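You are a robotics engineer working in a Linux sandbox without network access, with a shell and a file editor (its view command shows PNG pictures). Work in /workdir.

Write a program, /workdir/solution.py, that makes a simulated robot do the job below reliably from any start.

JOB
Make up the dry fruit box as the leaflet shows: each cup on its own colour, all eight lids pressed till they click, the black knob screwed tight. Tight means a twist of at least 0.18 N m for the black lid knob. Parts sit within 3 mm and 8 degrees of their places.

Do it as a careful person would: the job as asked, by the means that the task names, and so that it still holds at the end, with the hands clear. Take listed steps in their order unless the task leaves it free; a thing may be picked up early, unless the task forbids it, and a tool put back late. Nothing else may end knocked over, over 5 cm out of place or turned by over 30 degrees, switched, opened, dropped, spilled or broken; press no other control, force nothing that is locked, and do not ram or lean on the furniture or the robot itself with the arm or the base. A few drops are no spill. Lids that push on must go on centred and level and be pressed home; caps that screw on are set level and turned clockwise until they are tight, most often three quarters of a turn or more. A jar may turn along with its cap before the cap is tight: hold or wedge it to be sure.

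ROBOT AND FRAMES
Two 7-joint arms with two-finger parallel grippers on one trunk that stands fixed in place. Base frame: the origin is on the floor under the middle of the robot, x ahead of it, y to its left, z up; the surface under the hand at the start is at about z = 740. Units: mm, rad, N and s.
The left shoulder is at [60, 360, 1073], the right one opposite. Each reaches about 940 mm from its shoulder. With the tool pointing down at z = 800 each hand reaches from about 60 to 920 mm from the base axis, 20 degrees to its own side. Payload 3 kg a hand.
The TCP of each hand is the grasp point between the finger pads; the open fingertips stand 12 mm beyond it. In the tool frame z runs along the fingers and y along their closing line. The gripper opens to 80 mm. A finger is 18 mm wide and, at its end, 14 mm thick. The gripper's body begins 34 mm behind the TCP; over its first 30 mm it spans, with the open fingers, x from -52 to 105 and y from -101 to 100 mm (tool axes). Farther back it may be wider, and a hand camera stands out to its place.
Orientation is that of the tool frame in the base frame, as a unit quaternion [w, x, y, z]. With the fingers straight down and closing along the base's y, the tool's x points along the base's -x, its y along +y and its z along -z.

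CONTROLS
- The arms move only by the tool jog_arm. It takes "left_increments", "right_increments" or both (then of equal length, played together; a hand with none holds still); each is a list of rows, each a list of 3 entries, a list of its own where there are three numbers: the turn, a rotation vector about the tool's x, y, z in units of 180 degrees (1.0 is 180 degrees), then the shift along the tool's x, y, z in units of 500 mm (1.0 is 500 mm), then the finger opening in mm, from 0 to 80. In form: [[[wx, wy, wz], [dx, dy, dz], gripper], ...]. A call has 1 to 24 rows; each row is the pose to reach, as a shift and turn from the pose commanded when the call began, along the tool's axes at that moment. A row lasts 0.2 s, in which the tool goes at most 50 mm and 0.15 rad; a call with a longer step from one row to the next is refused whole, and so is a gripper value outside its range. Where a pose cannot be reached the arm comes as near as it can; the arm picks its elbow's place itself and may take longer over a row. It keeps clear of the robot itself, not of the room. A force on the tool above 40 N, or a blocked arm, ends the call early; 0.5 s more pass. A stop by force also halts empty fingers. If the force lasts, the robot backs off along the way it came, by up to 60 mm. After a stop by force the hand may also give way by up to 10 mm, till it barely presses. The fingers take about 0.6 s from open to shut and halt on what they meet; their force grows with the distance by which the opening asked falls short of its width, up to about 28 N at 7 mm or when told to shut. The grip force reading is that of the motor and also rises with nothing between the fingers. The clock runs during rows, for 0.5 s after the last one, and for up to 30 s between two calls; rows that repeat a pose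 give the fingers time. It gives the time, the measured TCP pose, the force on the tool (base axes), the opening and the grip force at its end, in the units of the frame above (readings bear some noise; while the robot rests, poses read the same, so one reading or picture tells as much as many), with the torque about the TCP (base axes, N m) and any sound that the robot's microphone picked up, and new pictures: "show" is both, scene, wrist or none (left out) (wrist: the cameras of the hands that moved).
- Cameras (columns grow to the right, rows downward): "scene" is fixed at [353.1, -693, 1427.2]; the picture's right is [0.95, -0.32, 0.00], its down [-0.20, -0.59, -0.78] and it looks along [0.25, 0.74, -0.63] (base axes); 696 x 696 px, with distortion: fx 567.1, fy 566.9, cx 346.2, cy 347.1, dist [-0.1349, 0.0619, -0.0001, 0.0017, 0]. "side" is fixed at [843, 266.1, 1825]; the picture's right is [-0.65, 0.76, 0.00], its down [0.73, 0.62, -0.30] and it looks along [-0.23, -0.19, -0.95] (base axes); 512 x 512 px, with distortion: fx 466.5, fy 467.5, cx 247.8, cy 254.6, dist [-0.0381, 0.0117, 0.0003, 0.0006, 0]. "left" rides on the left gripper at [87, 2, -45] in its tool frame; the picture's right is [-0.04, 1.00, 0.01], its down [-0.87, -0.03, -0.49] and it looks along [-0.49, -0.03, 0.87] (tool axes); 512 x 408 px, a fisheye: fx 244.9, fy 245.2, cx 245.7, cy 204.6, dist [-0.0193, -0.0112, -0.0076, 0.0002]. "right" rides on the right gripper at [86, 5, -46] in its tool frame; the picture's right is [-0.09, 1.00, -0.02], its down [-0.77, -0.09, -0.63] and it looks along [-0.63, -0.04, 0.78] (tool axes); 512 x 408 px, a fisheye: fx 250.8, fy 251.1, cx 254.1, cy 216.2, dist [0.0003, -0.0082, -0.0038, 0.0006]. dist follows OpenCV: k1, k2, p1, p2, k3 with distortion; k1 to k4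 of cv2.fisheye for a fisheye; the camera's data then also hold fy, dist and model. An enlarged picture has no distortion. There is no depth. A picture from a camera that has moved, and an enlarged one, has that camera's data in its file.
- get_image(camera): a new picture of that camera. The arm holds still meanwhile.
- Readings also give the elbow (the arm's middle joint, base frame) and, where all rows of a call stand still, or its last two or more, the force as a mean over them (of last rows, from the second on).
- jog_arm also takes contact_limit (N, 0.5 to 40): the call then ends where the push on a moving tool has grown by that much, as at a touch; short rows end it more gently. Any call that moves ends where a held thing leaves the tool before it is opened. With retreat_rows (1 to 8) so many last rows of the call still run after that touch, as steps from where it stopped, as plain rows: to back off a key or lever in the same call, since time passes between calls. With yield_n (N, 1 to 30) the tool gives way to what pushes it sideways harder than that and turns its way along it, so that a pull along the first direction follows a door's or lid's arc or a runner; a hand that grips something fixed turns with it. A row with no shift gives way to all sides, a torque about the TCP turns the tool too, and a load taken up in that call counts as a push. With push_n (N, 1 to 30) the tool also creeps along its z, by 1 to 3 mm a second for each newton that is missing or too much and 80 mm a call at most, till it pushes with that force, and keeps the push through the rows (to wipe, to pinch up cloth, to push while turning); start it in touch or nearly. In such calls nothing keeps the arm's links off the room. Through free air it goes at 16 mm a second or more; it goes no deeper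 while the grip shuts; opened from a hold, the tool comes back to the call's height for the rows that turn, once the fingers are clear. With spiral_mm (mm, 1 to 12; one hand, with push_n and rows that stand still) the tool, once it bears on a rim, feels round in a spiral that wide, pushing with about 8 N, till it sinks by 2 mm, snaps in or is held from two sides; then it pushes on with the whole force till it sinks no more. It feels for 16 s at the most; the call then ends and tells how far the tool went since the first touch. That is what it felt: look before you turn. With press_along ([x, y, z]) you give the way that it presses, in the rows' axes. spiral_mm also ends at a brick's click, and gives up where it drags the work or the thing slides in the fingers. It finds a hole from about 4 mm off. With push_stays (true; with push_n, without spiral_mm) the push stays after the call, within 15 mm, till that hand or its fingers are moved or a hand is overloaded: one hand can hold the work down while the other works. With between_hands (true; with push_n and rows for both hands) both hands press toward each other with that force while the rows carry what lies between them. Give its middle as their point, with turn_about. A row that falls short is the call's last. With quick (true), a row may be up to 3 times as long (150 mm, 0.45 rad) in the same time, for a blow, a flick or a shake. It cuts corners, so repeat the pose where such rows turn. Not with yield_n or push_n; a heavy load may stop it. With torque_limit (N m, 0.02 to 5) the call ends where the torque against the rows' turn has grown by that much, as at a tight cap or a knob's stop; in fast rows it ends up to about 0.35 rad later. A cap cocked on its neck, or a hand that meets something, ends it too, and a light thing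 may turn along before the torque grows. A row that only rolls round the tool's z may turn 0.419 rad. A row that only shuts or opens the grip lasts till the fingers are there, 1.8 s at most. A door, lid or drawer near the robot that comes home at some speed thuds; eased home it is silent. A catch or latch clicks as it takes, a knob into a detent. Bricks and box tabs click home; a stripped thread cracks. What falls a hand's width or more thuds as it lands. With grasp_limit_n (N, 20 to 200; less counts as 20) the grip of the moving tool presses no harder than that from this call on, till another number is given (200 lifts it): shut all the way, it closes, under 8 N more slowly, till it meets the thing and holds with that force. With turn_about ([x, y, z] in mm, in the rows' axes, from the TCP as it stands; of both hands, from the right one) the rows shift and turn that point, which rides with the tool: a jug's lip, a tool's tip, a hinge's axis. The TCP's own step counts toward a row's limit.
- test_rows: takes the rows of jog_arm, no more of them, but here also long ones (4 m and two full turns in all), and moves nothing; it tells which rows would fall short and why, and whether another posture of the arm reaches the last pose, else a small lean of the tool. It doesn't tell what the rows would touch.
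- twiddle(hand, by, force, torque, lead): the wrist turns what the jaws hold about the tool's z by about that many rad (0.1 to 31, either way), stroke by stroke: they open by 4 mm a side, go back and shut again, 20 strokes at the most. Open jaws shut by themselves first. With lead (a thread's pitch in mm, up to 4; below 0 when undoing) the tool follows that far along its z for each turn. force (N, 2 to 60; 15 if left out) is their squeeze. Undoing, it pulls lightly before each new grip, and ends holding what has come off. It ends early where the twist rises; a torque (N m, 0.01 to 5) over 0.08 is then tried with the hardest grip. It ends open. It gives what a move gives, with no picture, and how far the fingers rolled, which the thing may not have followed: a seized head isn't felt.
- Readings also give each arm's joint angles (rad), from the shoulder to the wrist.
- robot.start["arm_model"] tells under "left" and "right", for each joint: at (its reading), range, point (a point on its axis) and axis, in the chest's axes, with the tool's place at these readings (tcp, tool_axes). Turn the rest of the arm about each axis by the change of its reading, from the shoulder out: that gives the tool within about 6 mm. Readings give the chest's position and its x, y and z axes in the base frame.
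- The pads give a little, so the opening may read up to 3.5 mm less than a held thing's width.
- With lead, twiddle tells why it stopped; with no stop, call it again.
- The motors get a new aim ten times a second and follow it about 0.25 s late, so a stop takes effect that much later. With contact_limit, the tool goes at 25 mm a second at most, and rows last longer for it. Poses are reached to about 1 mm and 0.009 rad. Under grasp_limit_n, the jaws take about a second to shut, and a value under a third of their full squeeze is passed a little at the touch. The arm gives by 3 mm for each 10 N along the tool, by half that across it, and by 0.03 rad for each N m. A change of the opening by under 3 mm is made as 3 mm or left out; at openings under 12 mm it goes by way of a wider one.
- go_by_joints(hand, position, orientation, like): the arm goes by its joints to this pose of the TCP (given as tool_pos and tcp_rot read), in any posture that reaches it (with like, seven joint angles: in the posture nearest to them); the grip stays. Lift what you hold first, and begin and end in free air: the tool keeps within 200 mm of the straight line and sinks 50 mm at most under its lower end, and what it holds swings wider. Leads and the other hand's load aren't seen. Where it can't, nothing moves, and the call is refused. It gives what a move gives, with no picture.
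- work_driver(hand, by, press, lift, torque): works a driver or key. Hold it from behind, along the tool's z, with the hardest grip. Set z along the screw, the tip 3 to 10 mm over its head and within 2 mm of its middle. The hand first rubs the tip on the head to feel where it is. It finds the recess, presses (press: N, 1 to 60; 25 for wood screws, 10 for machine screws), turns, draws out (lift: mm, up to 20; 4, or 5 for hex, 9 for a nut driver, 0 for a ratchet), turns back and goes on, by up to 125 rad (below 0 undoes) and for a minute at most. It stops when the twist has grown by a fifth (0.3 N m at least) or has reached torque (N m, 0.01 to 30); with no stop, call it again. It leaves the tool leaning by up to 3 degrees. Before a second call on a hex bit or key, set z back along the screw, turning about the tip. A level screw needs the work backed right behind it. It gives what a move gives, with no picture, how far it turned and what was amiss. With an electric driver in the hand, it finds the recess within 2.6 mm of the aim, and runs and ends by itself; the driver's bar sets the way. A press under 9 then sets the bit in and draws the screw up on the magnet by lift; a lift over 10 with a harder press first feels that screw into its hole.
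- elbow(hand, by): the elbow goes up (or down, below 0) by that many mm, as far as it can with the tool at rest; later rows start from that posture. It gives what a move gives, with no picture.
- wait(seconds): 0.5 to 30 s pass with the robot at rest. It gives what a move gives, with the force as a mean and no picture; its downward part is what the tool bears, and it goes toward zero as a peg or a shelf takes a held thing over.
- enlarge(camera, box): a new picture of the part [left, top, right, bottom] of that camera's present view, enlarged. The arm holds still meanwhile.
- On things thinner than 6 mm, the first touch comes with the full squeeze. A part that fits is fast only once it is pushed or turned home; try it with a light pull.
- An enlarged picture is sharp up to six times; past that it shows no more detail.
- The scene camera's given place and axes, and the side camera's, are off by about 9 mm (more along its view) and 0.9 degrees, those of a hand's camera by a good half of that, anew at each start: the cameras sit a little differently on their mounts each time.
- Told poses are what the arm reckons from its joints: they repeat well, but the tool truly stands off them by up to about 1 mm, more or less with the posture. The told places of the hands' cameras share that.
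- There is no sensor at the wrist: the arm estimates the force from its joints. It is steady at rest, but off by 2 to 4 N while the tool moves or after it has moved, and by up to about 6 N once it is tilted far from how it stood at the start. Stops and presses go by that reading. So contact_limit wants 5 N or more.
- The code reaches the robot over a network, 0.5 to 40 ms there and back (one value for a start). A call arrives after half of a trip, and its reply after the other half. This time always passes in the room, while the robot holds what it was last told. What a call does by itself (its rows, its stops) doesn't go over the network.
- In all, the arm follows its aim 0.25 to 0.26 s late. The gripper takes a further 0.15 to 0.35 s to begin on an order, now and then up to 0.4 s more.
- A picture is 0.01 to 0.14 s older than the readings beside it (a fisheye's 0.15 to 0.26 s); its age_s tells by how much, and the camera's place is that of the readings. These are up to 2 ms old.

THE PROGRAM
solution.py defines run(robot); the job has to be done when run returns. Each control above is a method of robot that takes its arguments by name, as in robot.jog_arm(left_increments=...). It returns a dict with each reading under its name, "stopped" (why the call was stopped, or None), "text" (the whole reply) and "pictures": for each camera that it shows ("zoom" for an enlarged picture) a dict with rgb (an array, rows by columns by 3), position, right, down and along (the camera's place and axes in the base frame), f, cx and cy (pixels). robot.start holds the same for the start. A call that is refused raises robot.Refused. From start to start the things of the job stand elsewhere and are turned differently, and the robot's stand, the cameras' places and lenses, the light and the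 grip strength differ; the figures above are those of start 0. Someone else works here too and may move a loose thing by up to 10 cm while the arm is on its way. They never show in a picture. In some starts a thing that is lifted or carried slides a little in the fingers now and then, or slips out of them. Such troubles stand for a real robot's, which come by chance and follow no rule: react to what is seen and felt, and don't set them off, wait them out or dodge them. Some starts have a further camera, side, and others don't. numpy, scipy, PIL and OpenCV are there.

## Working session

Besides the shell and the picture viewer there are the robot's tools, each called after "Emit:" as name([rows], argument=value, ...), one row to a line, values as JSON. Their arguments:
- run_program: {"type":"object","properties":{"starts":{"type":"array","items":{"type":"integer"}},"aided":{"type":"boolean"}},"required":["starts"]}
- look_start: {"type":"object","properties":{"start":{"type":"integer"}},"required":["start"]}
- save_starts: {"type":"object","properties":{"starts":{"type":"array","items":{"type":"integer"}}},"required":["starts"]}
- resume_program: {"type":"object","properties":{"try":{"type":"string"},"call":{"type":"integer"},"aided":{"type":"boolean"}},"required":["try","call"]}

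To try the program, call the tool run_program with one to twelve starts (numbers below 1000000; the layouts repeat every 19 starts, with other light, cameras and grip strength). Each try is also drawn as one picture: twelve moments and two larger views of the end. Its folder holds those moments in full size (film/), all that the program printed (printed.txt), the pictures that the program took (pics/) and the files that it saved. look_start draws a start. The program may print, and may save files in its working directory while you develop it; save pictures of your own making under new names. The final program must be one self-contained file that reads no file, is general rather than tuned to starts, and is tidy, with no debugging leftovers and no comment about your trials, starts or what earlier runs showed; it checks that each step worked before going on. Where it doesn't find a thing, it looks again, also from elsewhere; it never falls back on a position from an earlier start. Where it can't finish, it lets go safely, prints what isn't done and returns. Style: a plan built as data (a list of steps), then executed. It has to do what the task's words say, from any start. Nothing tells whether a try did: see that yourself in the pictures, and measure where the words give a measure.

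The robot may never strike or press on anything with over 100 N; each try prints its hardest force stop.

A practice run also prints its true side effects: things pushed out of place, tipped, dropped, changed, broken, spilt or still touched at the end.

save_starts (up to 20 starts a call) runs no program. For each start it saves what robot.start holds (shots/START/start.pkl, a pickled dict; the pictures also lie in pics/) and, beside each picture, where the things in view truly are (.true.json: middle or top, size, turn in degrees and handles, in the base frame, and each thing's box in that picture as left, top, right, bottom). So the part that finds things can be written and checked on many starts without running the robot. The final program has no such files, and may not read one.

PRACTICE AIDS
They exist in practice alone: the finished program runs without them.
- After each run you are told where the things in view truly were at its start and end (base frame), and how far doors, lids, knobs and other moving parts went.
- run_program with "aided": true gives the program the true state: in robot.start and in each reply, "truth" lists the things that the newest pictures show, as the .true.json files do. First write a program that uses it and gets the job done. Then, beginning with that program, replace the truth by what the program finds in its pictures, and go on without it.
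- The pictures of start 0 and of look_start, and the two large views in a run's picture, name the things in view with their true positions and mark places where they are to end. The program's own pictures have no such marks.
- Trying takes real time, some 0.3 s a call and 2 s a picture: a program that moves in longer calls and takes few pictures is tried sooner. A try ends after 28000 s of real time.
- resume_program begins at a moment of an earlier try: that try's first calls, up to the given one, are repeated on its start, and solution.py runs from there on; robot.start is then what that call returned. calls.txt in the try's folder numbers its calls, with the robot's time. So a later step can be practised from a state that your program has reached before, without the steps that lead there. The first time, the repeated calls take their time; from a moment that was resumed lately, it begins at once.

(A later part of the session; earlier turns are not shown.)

View /workdir/dev/side0.png

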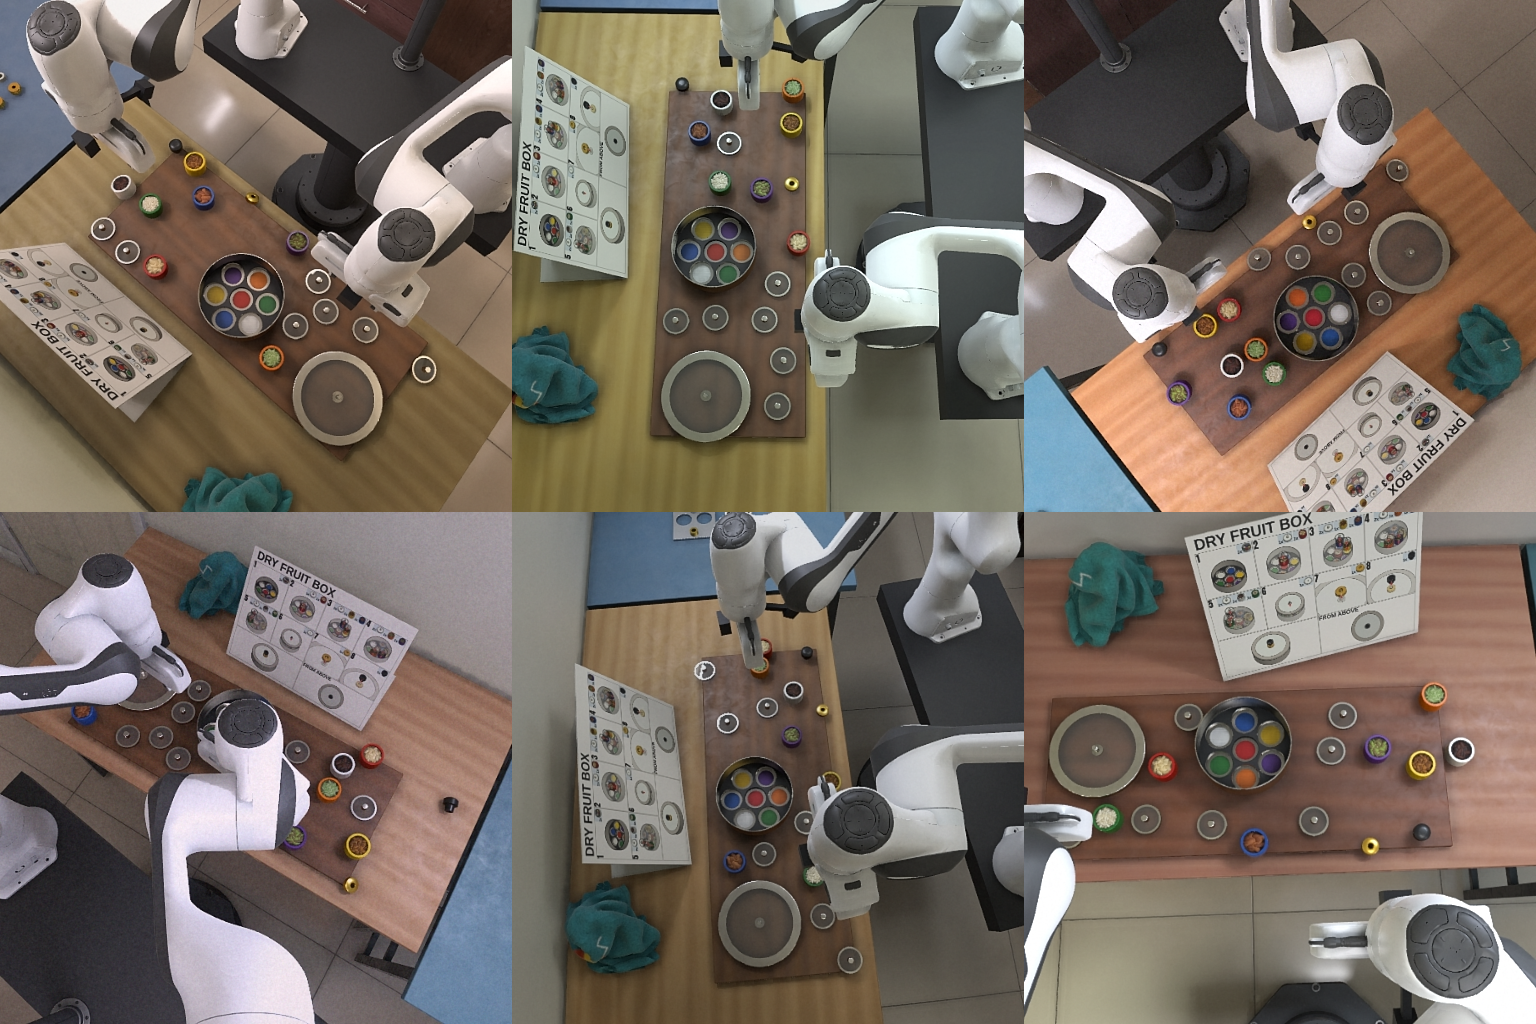

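View /workdir/dev/side1.png

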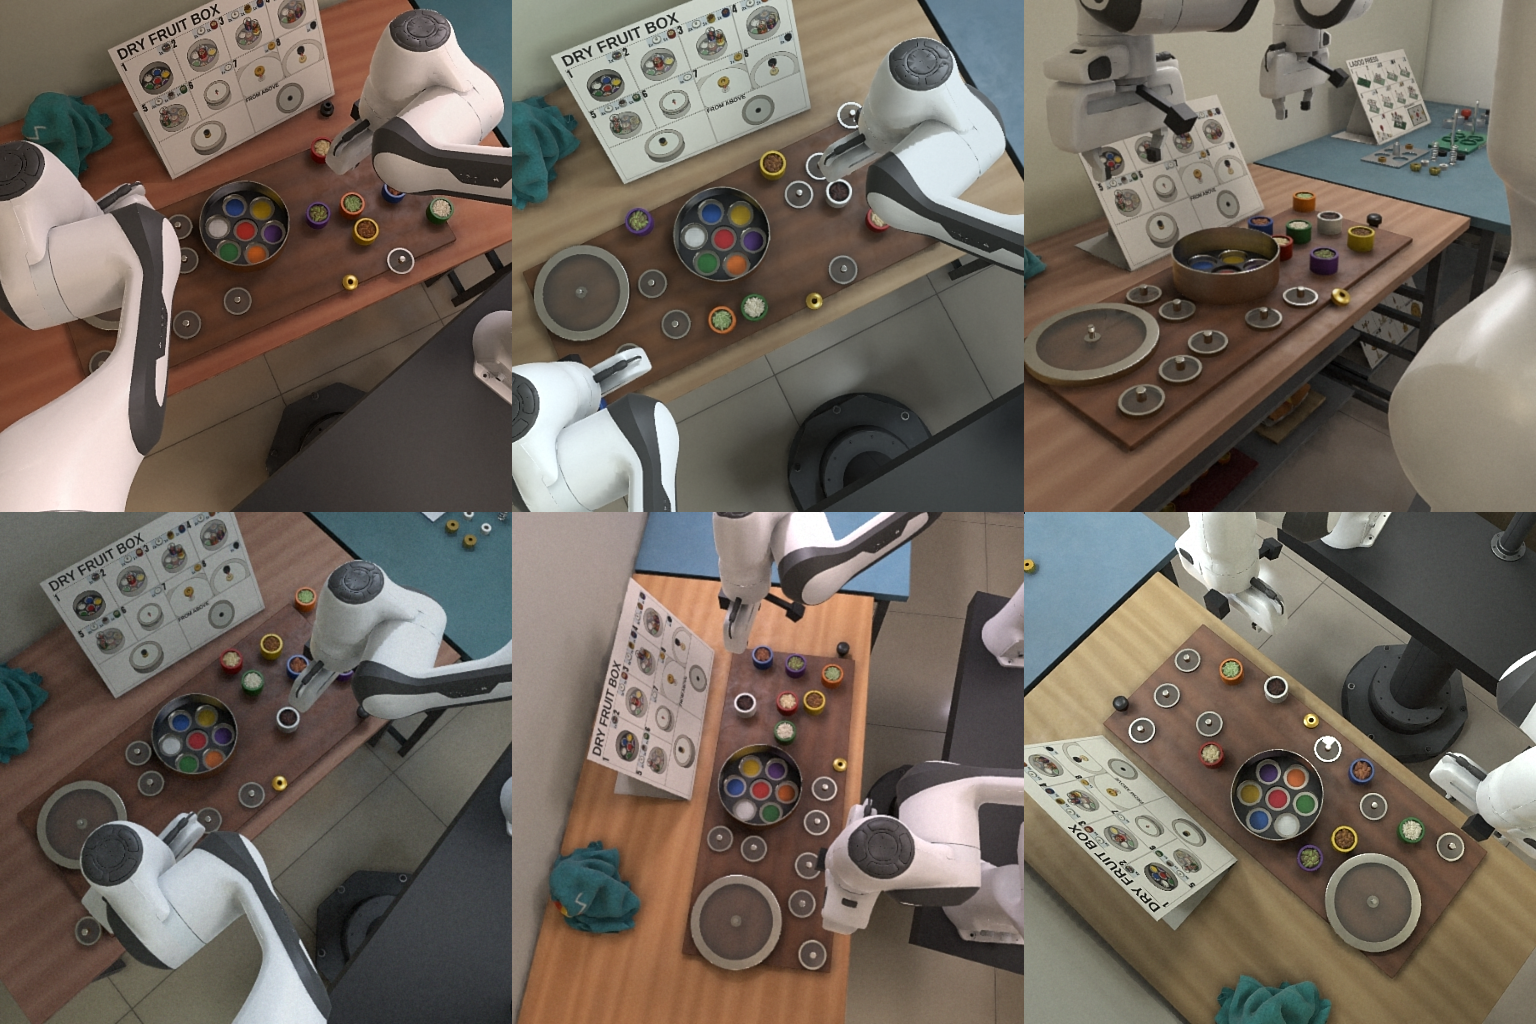

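View /workdir/dev/side2.png

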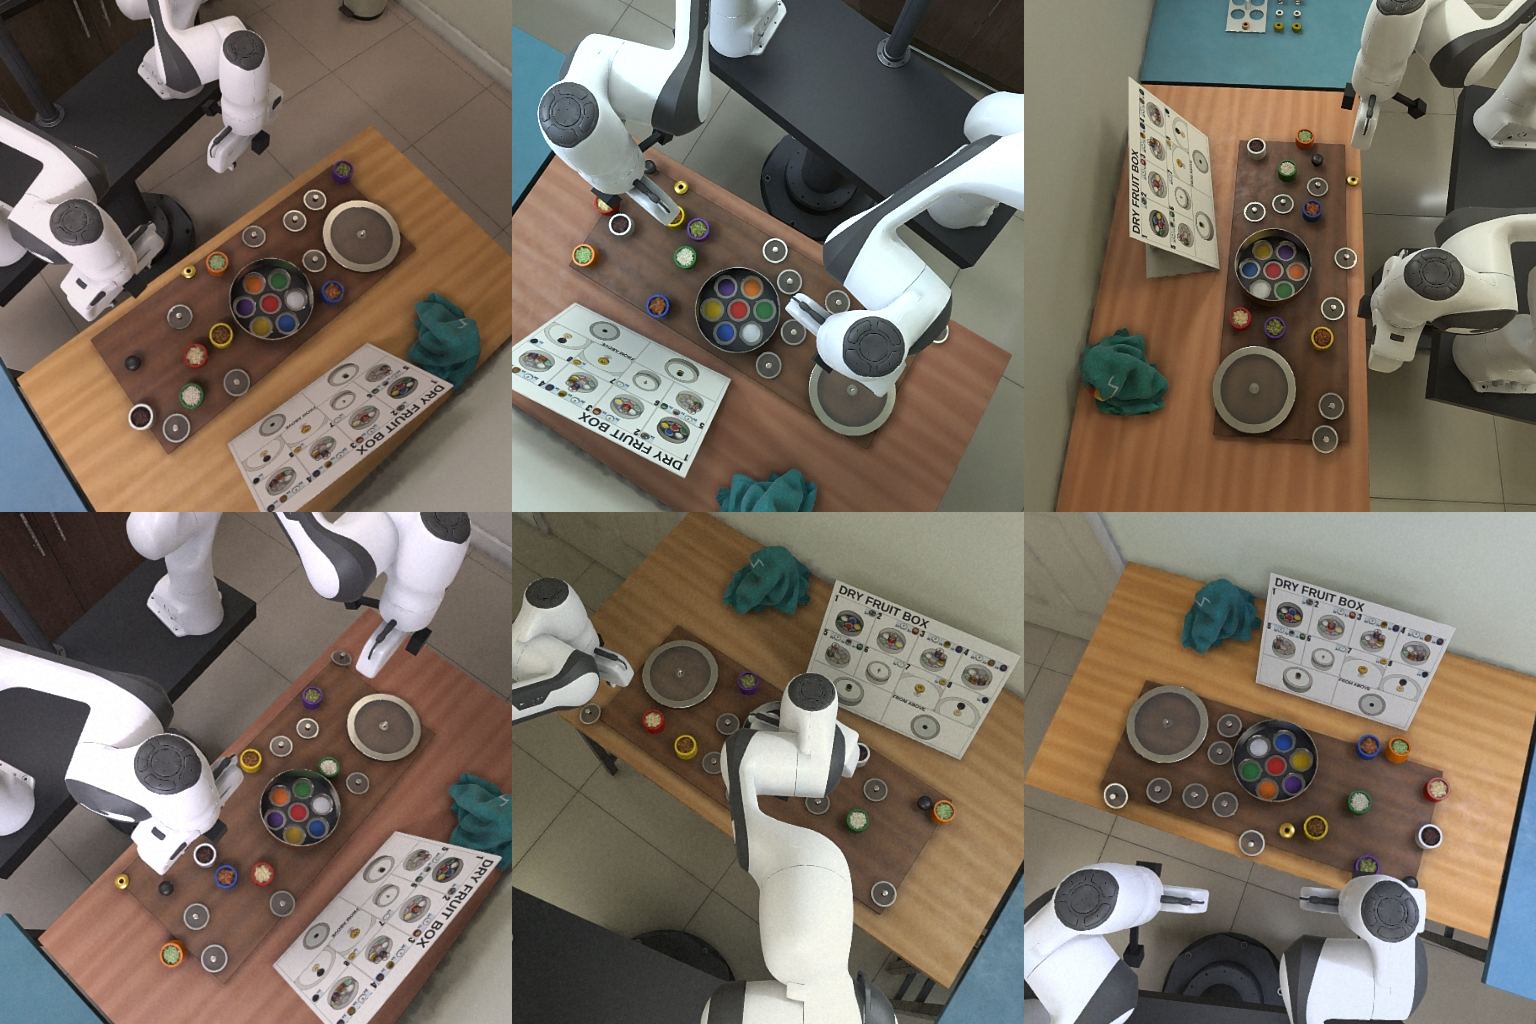

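```bash
cd /workdir && cat > solution.py <<'E'
import numpy as np
def run(robot):
    print(robot.start.get('truth'))
    for box in ([155,0,285,110],[275,0,405,110],[165,60,295,170],[275,45,405,155],[160,170,280,290],[330,290,420,360],[15,180,135,300]):
        r=robot.enlarge(camera='side',box=box)
        print({k:(v if k!='rgb' else v.shape) for k,v in r['pictures']['zoom'].items()})
    print(r['text'])
    r=robot.enlarge(camera='left',box=[200,100,300,200])
    print({k:(v if k!='rgb' else v.shape) for k,v in r['pictures']['zoom'].items()})
    r=robot.enlarge(camera='left',box=[50,20,450,300])
    print({k:(v if k!='rgb' else v.shape) for k,v in r['pictures']['zoom'].items()})
    print(r.keys())
E
```

```text
(no output)
```

Emit:
run_program(starts=[5], aided=true)

```text
start 5: the program ran to its end; ended at 0 s after 9 calls; force stops 0; side effects: none; picture: runs/002_start5/film.png
truly, at the start (base frame, mm): red cashew cup middle [719.0, 301.0, 777.0], turned -160.0 degrees; blue almond cup middle [566.0, 127.0, 777.0], turned 4.0 degrees; yellow raisin cup middle [704.0, -198.0, 777.0], turned 56.0 degrees; purple pistachio cup middle [740.0, -116.0, 777.0], turned -36.0 degrees; orange cardamom cup middle [844.0, -235.0, 777.0], turned 107.0 degrees; green melon seed cup middle [622.0, 403.0, 777.0], turned -14.0 degrees; white date cup middle [732.0, -280.0, 765.0], turned 144.0 degrees; brass knob collar middle [553.0, -91.0, 767.0], turned -114.0 degrees; small clear cup lid middle [823.0, 253.0, 773.0], turned 81.0 degrees; small clear cup lid middle [620.0, 333.0, 773.0], turned -20.0 degrees; small clear cup lid middle [598.0, 479.0, 773.0], turned -112.0 degrees; small clear cup lid middle [743.0, -27.0, 773.0], turned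 71.0 degrees; small clear cup lid middle [605.0, 13.0, 773.0], turned -17.0 degrees; small clear cup lid middle [605.0, 208.0, 773.0], turned -20.0 degrees; small clear cup lid middle [815.0, -54.0, 773.0], turned -132.0 degrees; large window lid middle [760.0, 431.0, 777.0], turned 43.0 degrees
truly, at the end (base frame, mm): red cashew cup middle [719.0, 301.0, 777.0], turned -160.0 degrees; blue almond cup middle [566.0, 127.0, 777.0], turned 4.0 degrees; yellow raisin cup middle [704.0, -198.0, 777.0], turned 56.0 degrees; purple pistachio cup middle [740.0, -116.0, 777.0], turned -36.0 degrees; orange cardamom cup middle [844.0, -235.0, 777.0], turned 107.0 degrees; green melon seed cup middle [622.0, 403.0, 777.0], turned -14.0 degrees; white date cup middle [732.0, -280.0, 765.0], turned 144.0 degrees; brass knob collar middle [553.0, -91.0, 767.0], turned -114.0 degrees; small clear cup lid middle [823.0, 253.0, 773.0], turned 81.0 degrees; small clear cup lid middle [620.0, 333.0, 773.0], turned -20.0 degrees; small clear cup lid middle [598.0, 479.0, 773.0], turned -112.0 degrees; small clear cup lid middle [743.0, -27.0, 773.0], turned 71.0 degrees; small clear cup lid middle [605.0, 13.0, 773.0], turned -17.0 degrees; small clear cup lid middle [605.0, 208.0, 773.0], turned -20.0 degrees; small clear cup lid middle [815.0, -54.0, 773.0], turned -132.0 degrees; large window lid middle [760.0, 431.0, 777.0], turned 43.0 degrees
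, 'tilt': 0, 'foot_top_z': [761.0, 793.0]}]
{'position': array([ 438.5,   69.7, 1830.7]), 'right': array([-0.0367, -0.9993,  0.    ]), 'down': array([-0.9729,  0.0357, -0.2286]), 'along': array([ 0.2285, -0.0084, -0.9735]), 'f': 2205.3, 'cx': 434.8, 'cy': 1050.1, 'age_s': 0.051, 'rgb': (512, 512, 3)}
{'position': array([ 438.5,   69.7, 1830.7]), 'right': array([-0.0367, -0.9993,  0.    ]), 'down': array([-0.9729,  0.0357, -0.2286]), 'along': array([ 0.2285, -0.0084, -0.9735]), 'f': 2205.3, 'cx': -37.9, 'cy': 1050.1, 'age_s': 0.035, 'rgb': (512, 512, 3)}
{'position': array([ 438.5,   69.7, 1830.7]), 'right': array([-0.0367, -0.9993,  0.    ]), 'down': array([-0.9729,  0.0357, -0.2286]), 'along': array([ 0.2285, -0.0084, -0.9735]), 'f': 2205.3, 'cx': 395.4, 'cy': 837.8, 'age_s': 0.085, 'rgb': (512, 512, 3)}
{'position': array([ 438.5,   69.7, 1830.7]), 'right': array([-0.0367, -0.9993,  0.    ]), 'down': array([-0.9729,  0.0357, -0.2286]), 'along': array([ 0.2285, -0.0084, -0.9735]), 'f': 2205.3, 'cx': -37.9, 'cy': 896.9, 'age_s': 0.068, 'rgb': (512, 512, 3)}
{'position': array([ 438.5,   69.7, 1830.7]), 'right': array([-0.0367, -0.9993,  0.    ]), 'down': array([-0.9729,  0.0357, -0.2286]), 'along': array([ 0.2285, -0.0084, -0.9735]), 'f': 2390.6, 'cx': 449.7, 'cy': 396.5, 'age_s': 0.052, 'rgb': (512, 512, 3)}
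{'position': array([ 438.5,   69.7, 1830.7]), 'right': array([-0.0367, -0.9993,  0.    ]), 'down': array([-0.9729,  0.0357, -0.2286]), 'along': array([ 0.2285, -0.0084, -0.9735]), 'f': 3185.4, 'cx': -367.5, 'cy': -96.6, 'age_s': 0.035, 'rgb': (512, 512, 3)}
{'position': array([ 438.5,   69.7, 1830.7]), 'right': array([-0.0367, -0.9993,  0.    ]), 'down': array([-0.9729,  0.0357, -0.2286]), 'along': array([ 0.2285, -0.0084, -0.9735]), 'f': 2385.7, 'cx': 1067.2, 'cy': 353.6, 'age_s': 0.085, 'rgb': (512, 512, 3)}
4.26 times; it has an f, cx and cy of its own
{'position': array([ 462.4,  413. , 1122.3]), 'right': array([0.0112, 0.9973, 0.0715]), 'down': array([ 0.796 , -0.0522,  0.6031]), 'along': array([ 0.6052,  0.0501, -0.7945]), 'f': 1266.6, 'cx': 223.2, 'cy': 485.0, 'age_s': 0.21, 'rgb': (512, 512, 3)}
{'position': array([ 462.4,  413. , 1122.3]), 'right': array([0.0112, 0.9973, 0.0715]), 'down': array([ 0.796 , -0.0522,  0.6031]), 'along': array([ 0.6052,  0.0501, -0.7945]), 'f': 189.1, 'cx': 239.3, 'cy': 315.6, 'age_s': 0.227, 'rgb': (512, 512, 3)}
dict_keys(['stopped', 'text', '0.72 times; it has an f, cx and cy of its own', 'truth', 'pictures'])
```

```bash
cd /workdir && ls -R runs | head -50; cat runs/002_start5/calls.txt; python - <<'E'
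import cv2,numpy as np,glob
f=sorted(glob.glob('/workdir/runs/002_start5/pics/*zoom*.png'))
ims=[cv2.imread(x) for x in f]
cv2.imwrite('/workdir/dev/a.png',np.vstack([np.hstack(ims[0:2]),np.hstack(ims[2:4])]))
cv2.imwrite('/workdir/dev/b.png',np.vstack([np.hstack(ims[4:6]),np.hstack(ims[6:8])]))
E
```

```text
runs:
002_start5

runs/002_start5:
calls.txt
film
film.png
pics
printed.txt
solution.py

runs/002_start5/film:
00_0s.png
01_0s.png
02_0s.png
03_0s.png
04_0s.png
05_0s.png
06_0s.png
07_0s.png
08_0s.png
09_0s.png
10_0s.png
11_0s.png

runs/002_start5/pics:
000_left.json
000_left.png
000_right.json
000_right.png
000_scene.json
000_scene.png
000_side.json
000_side.png
001_zoom.json
001_zoom.png
002_zoom.json
002_zoom.png
003_zoom.json
003_zoom.png
004_zoom.json
004_zoom.png
005_zoom.json
005_zoom.png
006_zoom.json
006_zoom.png
007_zoom.json
007_zoom.png
008_zoom.json
008_zoom.png
1 0.1 s enlarge
2 0.1 s enlarge
3 0.2 s enlarge
4 0.2 s enlarge
5 0.3 s enlarge
6 0.3 s enlarge
7 0.4 s enlarge
8 0.4 s enlarge
9 0.5 s enlarge
```

View /workdir/dev/a.png

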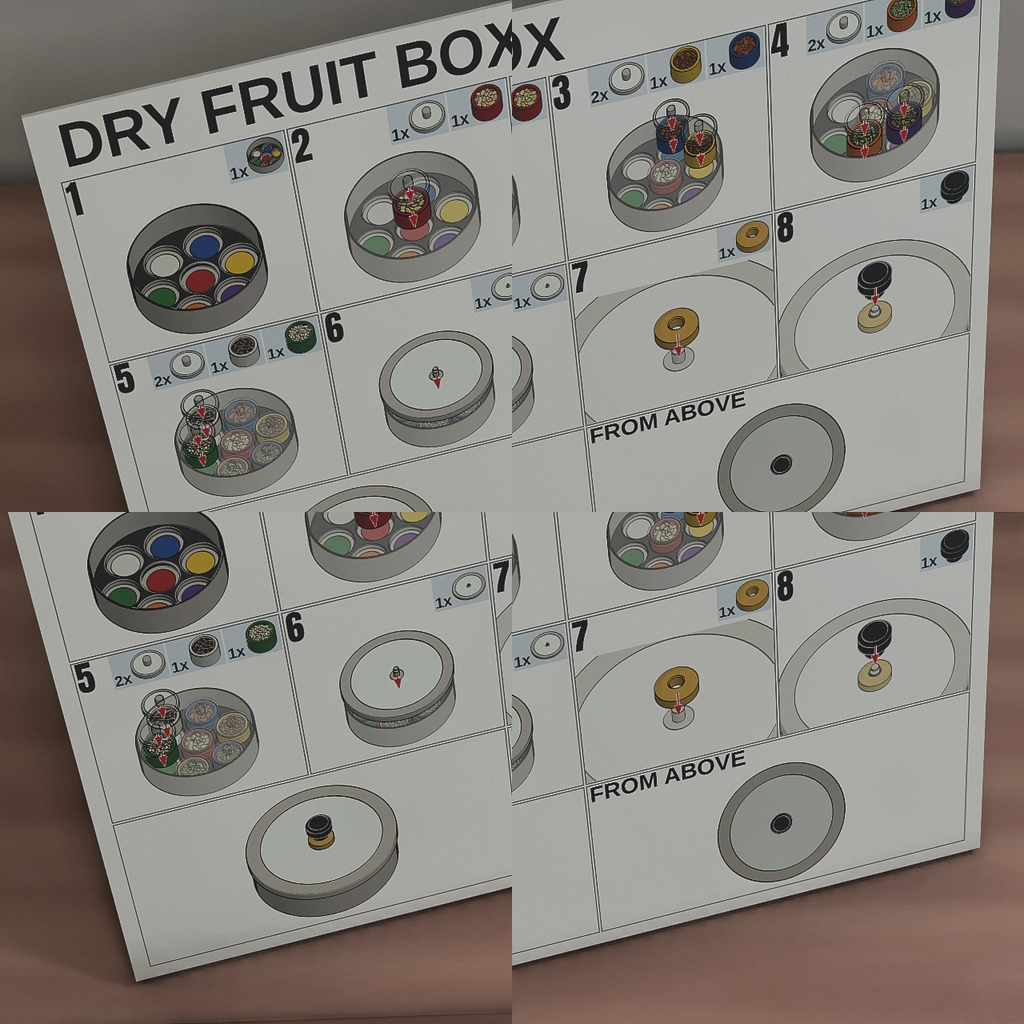

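View /workdir/dev/b.png

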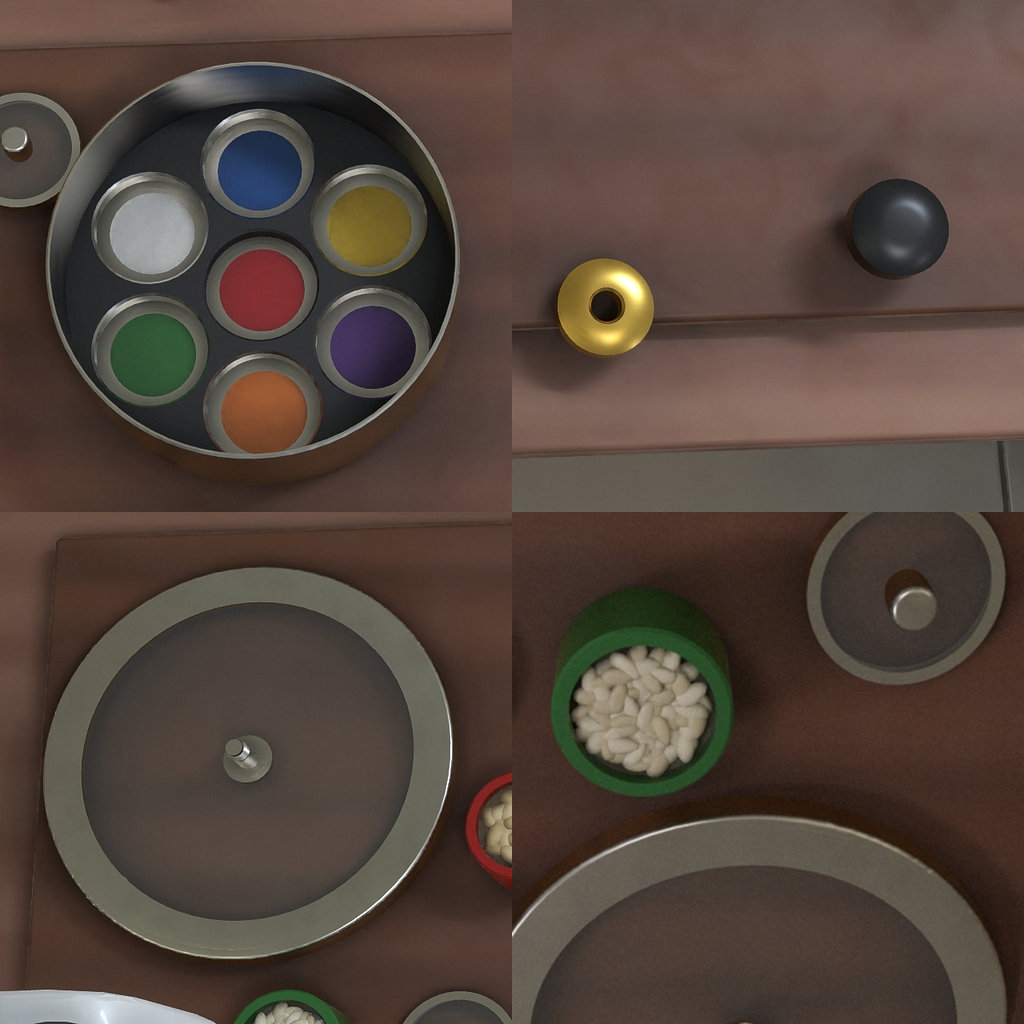

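Emit:
save_starts(starts=[19,20,21,22,25,38,41,44,1003,1006,50000,50001,50002,50003,777777,777778])

```text
shots/19: start.pkl, pics/000_scene.true.json, pics/000_right.true.json, pics/000_left.true.json, pics/000_side.true.json
shots/20: start.pkl, pics/000_scene.true.json, pics/000_right.true.json, pics/000_left.true.json, pics/000_side.true.json
shots/21: start.pkl, pics/000_scene.true.json, pics/000_right.true.json, pics/000_left.true.json, pics/000_side.true.json
shots/22: start.pkl, pics/000_scene.true.json, pics/000_right.true.json, pics/000_left.true.json, pics/000_side.true.json
shots/25: start.pkl, pics/000_scene.true.json, pics/000_right.true.json, pics/000_left.true.json, pics/000_side.true.json
shots/38: start.pkl, pics/000_scene.true.json, pics/000_right.true.json, pics/000_left.true.json, pics/000_side.true.json
shots/41: start.pkl, pics/000_scene.true.json, pics/000_right.true.json, pics/000_left.true.json, pics/000_side.true.json
shots/44: start.pkl, pics/000_scene.true.json, pics/000_right.true.json, pics/000_left.true.json, pics/000_side.true.json
shots/1003: start.pkl, pics/000_scene.true.json, pics/000_right.true.json, pics/000_left.true.json, pics/000_side.true.json
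shots/1006: start.pkl, pics/000_scene.true.json, pics/000_right.true.json, pics/000_left.true.json, pics/000_side.true.json
shots/50000: start.pkl, pics/000_scene.true.json, pics/000_right.true.json, pics/000_left.true.json, pics/000_side.true.json
shots/50001: start.pkl, pics/000_scene.true.json, pics/000_right.true.json, pics/000_left.true.json, pics/000_side.true.json
shots/50002: start.pkl, pics/000_scene.true.json, pics/000_right.true.json, pics/000_left.true.json, pics/000_side.true.json
shots/50003: start.pkl, pics/000_scene.true.json, pics/000_right.true.json, pics/000_left.true.json, pics/000_side.true.json
shots/777777: start.pkl, pics/000_scene.true.json, pics/000_right.true.json, pics/000_left.true.json, pics/000_side.true.json
shots/777778: start.pkl, pics/000_scene.true.json, pics/000_right.true.json, pics/000_left.true.json, pics/000_side.true.json
```

```bash
cd /workdir && cat > dev/survey.py <<'E'
import json,glob,pickle,cv2,numpy as np,os
for s in sorted(map(int,os.listdir('shots')),key=lambda s:(s%19,s)):
    T={}
    for f in glob.glob(f'shots/{s}/pics/*.true.json'):
        for t in json.load(open(f))['things']:
            T[(t['name'],tuple(t.get('centre',t.get('top',[0]))))]=t
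    st=pickle.load(open(f'shots/{s}/start.pkl','rb'))
    L=[t for t in T.values() if 'large' in t['name']][0]
    R=[t for t in T.values() if 'red' in t['name']][0]
    P=np.array([t['centre'] for t in T.values()])
    d=np.minimum(np.hypot(P[:,0]-60,P[:,1]-360),np.hypot(P[:,0]-60,P[:,1]+360))
    print(s%19,s,len(st['pictures']),len(T),L['centre'],L['size'][0],L['foot_top_z'][0],R['centre'][:2],'x',P[:,0].min(),P[:,0].max(),'y',P[:,1].min(),P[:,1].max(),'d',int(d.min()),int(d.max()),[t['tilt'] for t in T.values() if t['tilt']], [round(float(np.degrees(np.arcsin(st['pictures'][h]['along'][0])))) for h in ('left','right')])
E
python dev/survey.py | sed 's/\.0//g'
```

```text
0 0 4 16 [700, 402, 768] 200 752 [747, -101] x 458 764 y -310 516 d 451 734 [16, 27, 12] [30, 39]
0 19 4 16 [700, 402, 768] 200 752 [747, -101] x 458 764 y -310 516 d 451 734 [16, 27, 12] [34, 38]
0 38 4 16 [700, 402, 768] 200 752 [747, -101] x 458 764 y -310 516 d 451 734 [16, 27, 12] [32, 34]
1 1 4 16 [667, 440, 758] 189 743 [469, 113] x 469 735 y -258 463 d 427 679 [] [35, 38]
1 20 4 16 [667, 440, 758] 189 743 [469, 113] x 469 735 y -258 463 d 427 679 [] [38, 37]
2 2 4 16 [757, 274, 775] 215 757 [584, -177] x 526 807 y -401 394 d 511 781 [14, 20] [35, 31]
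2 21 4 16 [757, 274, 775] 215 757 [584, -177] x 526 807 y -401 394 d 511 781 [14, 20] [32, 34]
3 3 4 16 [546, 423, 761] 208 744 [717, -178] x 372 717 y -314 467 d 329 681 [28] [38, 37]
3 22 4 16 [546, 423, 761] 208 744 [717, -178] x 371 717 y -314 467 d 328 681 [28] [31, 37]
3 41 4 16 [546, 423, 761] 208 744 [717, -178] x 372 717 y -314 467 d 329 681 [28] [34, 39]
4 4 4 16 [698, 349, 765] 189 750 [548, -335] x 432 726 y -335 470 d 437 683 [] [36, 31]
5 5 4 16 [760, 431, 777] 190 761 [719, 301] x 553 844 y -280 479 d 551 814 [] [37, 35]
6 6 4 16 [639, 178, 773] 187 758 [612, -334] x 323 663 y -482 285 d 269 696 [] [38, 38]
6 25 4 16 [639, 178, 773] 187 758 [612, -334] x 323 663 y -482 285 d 269 696 [] [35, 31]
6 44 4 16 [639, 178, 773] 187 758 [612, -334] x 323 663 y -482 285 d 269 696 [] [34, 31]
7 7 4 16 [752, 347, 758] 193 742 [595, -240] x 515 820 y -305 428 d 483 780 [] [36, 38]
8 8 4 16 [683, 209, 765] 208 748 [603, -212] x 423 716 y -465 268 d 422 720 [25] [36, 35]
9 9 4 16 [773, 307, 777] 191 761 [780, -181] x 512 793 y -426 454 d 513 772 [13] [33, 34]
10 10 4 16 [564, 549, 766] 204 749 [590, 9] x 383 692 y -103 573 d 380 707 [] [30, 31]
11 11 4 16 [750, 262, 762] 200 746 [731, -198] x 523 787 y -399 320 d 493 749 [] [31, 30]
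11 50000 4 16 [750, 262, 762] 200 746 [731, -198] x 523 787 y -399 320 d 493 749 [] [34, 37]
12 12 4 16 [800, 269, 760] 214 743 [671, -255] x 509 833 y -439 395 d 517 821 [] [35, 37]
12 50001 4 16 [800, 269, 760] 214 743 [671, -255] x 509 833 y -439 395 d 517 821 [] [37, 38]
12 777777 4 16 [800, 269, 760] 214 743 [671, -255] x 509 833 y -439 394 d 517 821 [] [33, 33]
13 13 4 16 [582, 443, 768] 202 751 [625, -288] x 345 752 y -288 514 d 323 746 [12] [35, 35]
13 50002 4 16 [582, 443, 768] 202 751 [625, -288] x 345 752 y -288 514 d 323 746 [12] [35, 39]
13 777778 4 16 [582, 443, 768] 202 751 [625, -288] x 345 752 y -288 514 d 323 746 [12] [33, 37]
14 14 4 16 [591, 573, 774] 200 758 [664, 422] x 405 750 y -135 644 d 386 748 [] [33, 30]
14 50003 4 16 [591, 573, 774] 200 758 [664, 422] x 405 750 y -135 644 d 386 748 [] [35, 38]
15 15 4 16 [663, 381, 757] 191 742 [650, -103] x 409 724 y -354 488 d 352 704 [14, 15] [38, 32]
15 1003 4 16 [664, 380, 757] 191 742 [650, -103] x 409 724 y -354 488 d 352 704 [14, 15] [36, 30]
16 16 4 16 [780, 195, 759] 189 743 [637, 197] x 463 816 y -508 356 d 411 825 [12] [34, 36]
17 17 4 16 [819, 156, 768] 215 750 [711, -537] x 507 831 y -537 256 d 447 849 [19, 19, 17] [32, 31]
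18 18 4 16 [547, 400, 764] 187 749 [496, -35] x 284 805 y -236 465 d 247 755 [18, 13] [37, 35]
18 1006 4 16 [547, 400, 764] 187 749 [496, -35] x 284 805 y -236 465 d 247 755 [18, 13] [39, 31]
```

```bash
cd /workdir && cat > dev/base0.py <<'E'
import numpy as np, cv2, pickle
from scipy.spatial.transform import Rotation as Rot

def pose(p, R):
    T = np.eye(4); T[:3, :3] = R; T[:3, 3] = p
    return T
def rot(v): return Rot.from_rotvec(np.asarray(v, float)).as_matrix()
def rvec(R): return Rot.from_matrix(R).as_rotvec()
DOWN = np.diag([-1., 1., -1.])
def down(yaw=0., pitch=0.):
    return rot([0, 0, yaw]) @ DOWN @ rot([0, pitch, 0])
class Arm:
    def __init__(s, robot, side):
        s.robot, s.side = robot, side
        s.read(robot.start); s.grip = 80. if s.width > 78 else max(0, s.width - 8) if s.gf > 5 else s.width
    def read(s, r):
        q = r[s.side + '_tcp_rot']
        s.T = pose(r[s.side + '_tool_pos'], Rot.from_quat([*q[1:], q[0]]).as_matrix())
        s.width = r[s.side + '_gripper_width']; s.F = np.array(r[s.side + '_wrist_force']); s.gf = r[s.side + '_grip_force']
        s.q = np.array(r[s.side + '_joint angles']); s.last = r
    def move(s, *Ts, grip=None, step=45., hold=0, **kw):
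        if grip is not None: s.grip = grip
        P = []; A = s.T
        for B in Ts:
            w = rvec(A[:3, :3].T @ B[:3, :3]); d = B[:3, 3] - A[:3, 3]
            n = max(1, int(np.ceil(max(np.linalg.norm(d) / step, np.linalg.norm(w) / .14))))
            P += [pose(A[:3, 3] + d * k / n, A[:3, :3] @ rot(w * k / n)) for k in range(1, n + 1)]
            A = B
        P += [A] * hold
        while P:
            I = np.linalg.inv(s.T)
            rows = [[(rvec((I @ T)[:3, :3]) / np.pi).tolist(), ((I @ T)[:3, 3] / 500).tolist(), float(s.grip)] for T in P[:24]]
            P = P[24:]
            r = s.robot.jog_arm(**{s.side + '_increments': rows}, **kw); s.read(r)
            if r['stopped']: break
        return r
    def say(s, tag):
        r = s.last
        extra = [l for l in r['text'].split('\n') if not l.startswith(('left_', 'right_', 'chest', 't:'))]
        print(tag, r.get('t'), s.T[:3, 3].round(1), 'F', s.F, 'w', s.width, 'gf', s.gf, r['stopped'], extra)
LOG = []
def keep(tag, r, arms=()):
    LOG.append(dict(tag=tag, pics=r['pictures'], truth=r.get('truth'), T={a.side: a.T.copy() for a in arms}, w={a.side: a.width for a in arms}))
    pickle.dump(LOG, open('log.pkl', 'wb'))
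def zoom_at(robot, cam, pic, P, half):
    d = np.array(P) - pic['position']; z = d @ pic['along']
    x, y = d @ pic['right'] / z, d @ pic['down'] / z
    if pic['model'] == 'fisheye':
        r = np.hypot(x, y); k = np.arctan(r) / r; x, y = x * k, y * k
    u, v = pic['cx'] + pic['f'] * x, pic['cy'] + pic['f'] * y
    H, W = pic['rgb'].shape[:2]
    u = np.clip(u, half, W - half); v = np.clip(v, half, H - half)
    return robot.enlarge(camera=cam, box=[int(u - half), int(v - half), int(u + half), int(v + half)])
E
cat dev/base0.py > solution.py; cat >> solution.py <<'E'
def run(robot):
    L,R=Arm(robot,'left'),Arm(robot,'right'); A=(L,R)
    side=robot.start['pictures']['side']
    r=robot.enlarge(camera='side',box=[160,130,200,170]); keep('knob',r); print(r['truth'])
    r=robot.enlarge(camera='side',box=[200,255,280,335]); keep('box',r); print(r['truth'])
    R.move(pose([550,-300,1050],down())); R.say('R')
    print(R.last['text'])
    for yaw,z in ((0,950),(0,880),(1.2,900),(-1.2,900),(-2.6,900)):
        L.move(pose([630,95,z],down(yaw))); L.say('L'); print(L.q)
        r=robot.get_image(camera='left'); keep('full',r,A)
        r=zoom_at(robot,'left',r['pictures']['left'],[630,95,770],130); keep('z',r,A)
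    print(r['truth'])
    L.move(pose([560,120,1000],down(np.pi/2)),grip=40); L.say('L')
    R.move(pose([560,-100,1000],down(np.pi/2,-0.9))); R.say('R')
    r=robot.get_image(camera='right'); keep('full',r,A)
    r=zoom_at(robot,'right',r['pictures']['right'],[560,120,1020],100); keep('z',r,A)
    R.move(pose([560,-100,1000],down(np.pi/2,-0.9))); 
    r=zoom_at(robot,'right',robot.get_image(camera='right')['pictures']['right'],[560,120,1010],45); keep('z',r,A)
    L.move(pose([560,120,1000],down(0)),grip=40); L.say('L')
    r=robot.get_image(camera='right'); keep('full',r,A)
    r=zoom_at(robot,'right',r['pictures']['right'],[540,120,1020],100); keep('z',r,A)
E
```

```text
(no output)
```

Emit:
run_program(starts=[0], aided=true)

```text
start 0: the program ran to its end; ended at 23 s after 28 calls; force stops 0; side effects: none; picture: runs/004_start0/film.png
truly, at the start (base frame, mm): red cashew cup middle [747.0, -101.0, 768.0], turned -142.0 degrees; blue almond cup middle [543.0, -135.0, 768.0], turned 18.0 degrees; yellow raisin cup middle [488.0, -215.0, 768.0], turned -65.0 degrees; purple pistachio cup middle [484.0, 114.0, 768.0], turned -119.0 degrees; orange cardamom cup middle [731.0, 239.0, 768.0], turned 94.0 degrees; green melon seed cup middle [643.0, -219.0, 768.0], turned -127.0 degrees; white date cup middle [650.0, -310.0, 763.0], turned 177.0 degrees; brass knob collar middle [458.0, -50.0, 753.0], turned -69.0 degrees; small clear cup lid middle [761.0, -271.0, 764.0], turned 148.0 degrees; small clear cup lid middle [638.0, 234.0, 764.0], turned -95.0 degrees; small clear cup lid middle [525.0, 516.0, 758.0], turned 6.0 degrees; small clear cup lid middle [541.0, 361.0, 764.0], turned -114.0 degrees; small clear cup lid middle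 [567.0, 266.0, 764.0], turned -35.0 degrees; small clear cup lid middle [522.0, 208.0, 764.0], turned 176.0 degrees; small clear cup lid middle [764.0, -183.0, 764.0], turned 38.0 degrees; large window lid middle [700.0, 402.0, 768.0], turned -73.0 degrees
truly, at the end (base frame, mm): red cashew cup middle [747.0, -101.0, 768.0], turned -142.0 degrees; blue almond cup middle [543.0, -135.0, 768.0], turned 18.0 degrees; yellow raisin cup middle [488.0, -215.0, 768.0], turned -65.0 degrees; purple pistachio cup middle [484.0, 114.0, 768.0], turned -119.0 degrees; orange cardamom cup middle [731.0, 239.0, 768.0], turned 94.0 degrees; green melon seed cup middle [643.0, -219.0, 768.0], turned -127.0 degrees; white date cup middle [650.0, -310.0, 763.0], turned 177.0 degrees; brass knob collar middle [458.0, -50.0, 753.0], turned -69.0 degrees; small clear cup lid middle [761.0, -271.0, 764.0], turned 148.0 degrees; small clear cup lid middle [638.0, 234.0, 764.0], turned -95.0 degrees; small clear cup lid middle [525.0, 516.0, 758.0], turned 6.0 degrees; small clear cup lid middle [541.0, 361.0, 764.0], turned -114.0 degrees; small clear cup lid middle [567.0, 266.0, 764.0], turned -35.0 degrees; small clear cup lid middle [522.0, 208.0, 764.0], turned 176.0 degrees; small clear cup lid middle [764.0, -183.0, 764.0], turned 38.0 degrees; large window lid middle [700.0, 402.0, 768.0], turned -73.0 degrees
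, 785.0]}, {'name': 'purple pistachio cup', 'centre': [484.0, 114.0, 768.0], 'size': [53.0, 53.0, 34.0], 'yaw': -119.0, 'tilt': 0, 'foot_top_z': [752.0, 785.0]}, {'name': 'orange cardamom cup', 'centre': [731.0, 239.0, 768.0], 'size': [53.0, 53.0, 34.0], 'yaw': 94.0, 'tilt': 0, 'foot_top_z': [752.0, 785.0]}, {'name': 'green melon seed cup', 'centre': [643.0, -219.0, 768.0], 'size': [53.0, 53.0, 34.0], 'yaw': -127.0, 'tilt': 0, 'foot_top_z': [752.0, 785.0]}, {'name': 'white date cup', 'centre': [650.0, -310.0, 763.0], 'size': [53.0, 53.0, 34.0], 'yaw': 177.0, 'tilt': 16, 'foot_top_z': [740.0, 787.0]}, {'name': 'brass knob collar', 'centre': [458.0, -50.0, 753.0], 'size': [34.0, 34.0, 12.0], 'yaw': -69.0, 'tilt': 27, 'foot_top_z': [738.0, 769.0]}, {'name': 'small clear cup lid', 'centre': [761.0, -271.0, 764.0], 'size': [59.0, 59.0, 24.0], 'yaw': 148.0, 'tilt': 0, 'foot_top_z': [752.0, 776.0]}, {'name': 'small clear cup lid', 'centre': [638.0, 234.0, 764.0], 'size': [59.0, 59.0, 24.0], 'yaw': -95.0, 'tilt': 0, 'foot_top_z': [752.0, 776.0]}, {'name': 'small clear cup lid', 'centre': [525.0, 516.0, 758.0], 'size': [59.0, 59.0, 24.0], 'yaw': 6.0, 'tilt': 12, 'foot_top_z': [740.0, 777.0]}, {'name': 'small clear cup lid', 'centre': [541.0, 361.0, 764.0], 'size': [59.0, 59.0, 24.0], 'yaw': -114.0, 'tilt': 0, 'foot_top_z': [752.0, 776.0]}, {'name': 'small clear cup lid', 'centre': [567.0, 266.0, 764.0], 'size': [59.0, 59.0, 24.0], 'yaw': -35.0, 'tilt': 0, 'foot_top_z': [752.0, 776.0]}, {'name': 'small clear cup lid', 'centre': [522.0, 208.0, 764.0], 'size': [59.0, 59.0, 24.0], 'yaw': 176.0, 'tilt': 0, 'foot_top_z': [752.0, 776.0]}, {'name': 'small clear cup lid', 'centre': [764.0, -183.0, 764.0], 'size': [59.0, 59.0, 24.0], 'yaw': 38.0, 'tilt': 0, 'foot_top_z': [752.0, 776.0]}, {'name':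 'large window lid', 'centre': [700.0, 402.0, 768.0], 'size': [200.0, 200.0, 33.0], 'yaw': -73.0, 'tilt': 0, 'foot_top_z': [752.0, 785.0]}]
L 17.4 [560.5 119.4 999.1] F [-0.3 -1.2 -0.1] w 40.1 gf 0.1 None ["left joints allow a turn about the tool's z of: [0.0, -6.283]"]
R 20.5 [ 560.1 -100.1 1000. ] F [-1.2 -1.7 -1. ] w 79.9 gf 0.1 None ["right joints allow a turn about the tool's z of: [4.189, -1.396]"]
L 23.4 [ 559.   119.6 1000.4] F [-0.1 -1.2 -1.1] w 40.1 gf 0.0 None ['left hand out of reach, approached as far as the arm can: row 2 (row 2: joint 2, 7 at its end (1 is at the shoulder); short by 1.0 mm and 0.07 rad)', "left joints allow a turn about the tool's z of: [0.0, -5.76]"]
```

```bash
cd /workdir; cut -c1-700 runs/004_start0/printed.txt | grep -v "^\[{'name': 'red" ; ls runs/004_start0; cat > dev/sheet.py <<'E'
import sys,pickle,cv2,numpy as np
def sheet(ims,out,cols=3,size=512):
    t=[]
    for im in ims:
        k=size/max(im.shape[:2]); im=cv2.resize(im,None,fx=k,fy=k,interpolation=cv2.INTER_AREA if k<1 else cv2.INTER_CUBIC)
        c=np.zeros((size,size,3),np.uint8); c[:im.shape[0],:im.shape[1]]=im[:size,:size]; t.append(c)
    while len(t)%cols: t.append(np.zeros_like(t[0]))
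    cv2.imwrite(out,np.vstack([np.hstack(t[i:i+cols]) for i in range(0,len(t),cols)])[...,::-1])
if __name__=='__main__':
    L=pickle.load(open(sys.argv[1],'rb'))
    idx=eval(sys.argv[2]); 
    sheet([list(L[i]['pics'].values())[0]['rgb'] for i in idx],'/workdir/dev/a.png',int(sys.argv[3]) if len(sys.argv)>3 else 3,int(sys.argv[4]) if len(sys.argv)>4 else 512)
E
python dev/sheet.py runs/004_start0/log.pkl "[0,3,4,5,12,13,14,15,16]"
```

```text
R 1.4 [ 550.1 -300.1 1049.7] F [-0.3  1.   1.9] w 79.9 gf 0.0 None ["right joints allow a turn about the tool's z of: [1.92, -3.84]"]
t: 1.4
left_tool_pos: [561.6, 279.7, 1001.6]
left_tcp_rot: [0.0, -0.001, 1.0, -0.001]
left_wrist_force: [-0.3, -1.7, -1.2]
left_torque: [0.06, 0.04, -0.13]
left_gripper_width: 79.9
left_grip_force: 0.1
left_joint angles: [0.066, -0.033, 0.093, 2.3, 0.007, 0.874, 0.155]
left_elbow: [131.1, 348.1, 1392.0]
right_tool_pos: [550.1, -300.1, 1049.7]
right_tcp_rot: [0.001, 0.0, 1.0, 0.001]
right_wrist_force: [-0.3, 1.0, 1.9]
right_torque: [0.05, -0.11, 0.12]
right_gripper_width: 79.9
right_grip_force: 0.0
right_joint angles: [0.105, -0.138, 0.016, 2.286, 0.005, 0.99, 0.119]
right_elbow: [98.1, -355.3, 1397.1]
right joints allow a turn about the tool's z of: [1.92, -3.84]
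chest position: [0.0, 0.2, 1073.1]
chest axes: [[1.0, -0.0001, -0.0001], [0.0001, 1.0, -0.0001], [0.0001, 0.0001, 1.0]]
L 2.9 [629.6  94.6 949.6] F [ 0.9 -0.6 -0.4] w 79.9 gf 0.0 None ["left joints allow a turn about the tool's z of: [4.712, -1.745]"]
[ 0.255  0.38   0.195  1.885 -0.094  0.887  0.499]
L 3.8 [630.2  95.8 881. ] F [ 0.  -0.2  0.9] w 79.9 gf 0.1 None ["left joints allow a turn about the tool's z of: [4.712, -2.269]"]
[ 0.265  0.49   0.178  1.915 -0.12   0.745  0.515]
L 6.2 [629.5  94.5 898.8] F [-0.2 -2.1 -0.1] w 79.9 gf 0.1 None ["left joints allow a turn about the tool's z of: [5.76, -0.524]"]
[ 0.464  0.454 -0.03   1.908  0.016  0.785  1.627]
L 10.3 [630.9  96.1 900.4] F [-0.2  0.  -1.2] w 79.9 gf 0.1 None ["left joints allow a turn about the tool's z of: [3.491, -3.316]"]
[ 0.089  0.48   0.367  1.906 -0.223  0.796 -0.632]
L 12.9 [629.   94.  900.6] F [ 0.4 -1.5 -0.4] w 79.9 gf 0.1 None ["left joints allow a turn about the tool's z of: [2.094, -4.712]"]
[-0.112  0.532  0.595  1.899 -0.405  0.829 -1.897]
L 17.4 [560.5 119.4 999.1] F [-0.3 -1.2 -0.1] w 40.1 gf 0.1 None ["left joints allow a turn about the tool's z of: [0.0, -6.283]"]
R 20.5 [ 560.1 -100.1 1000. ] F [-1.2 -1.7 -1. ] w 79.9 gf 0.1 None ["right joints allow a turn about the tool's z of: [4.189, -1.396]"]
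L 23.4 [ 559.   119.6 1000.4] F [-0.1 -1.2 -1.1] w 40.1 gf 0.0 None ['left hand out of reach, approached as far as the arm can: row 2 (row 2: joint 2, 7 at its end (1 is at the shoulder); short by 1.0 mm and 0.07 rad)', "left joints allow a turn about the tool's z of: [0.0, -5.76]"]
calls.txt
film
film.png
log.pkl
pics
printed.txt
solution.py
```

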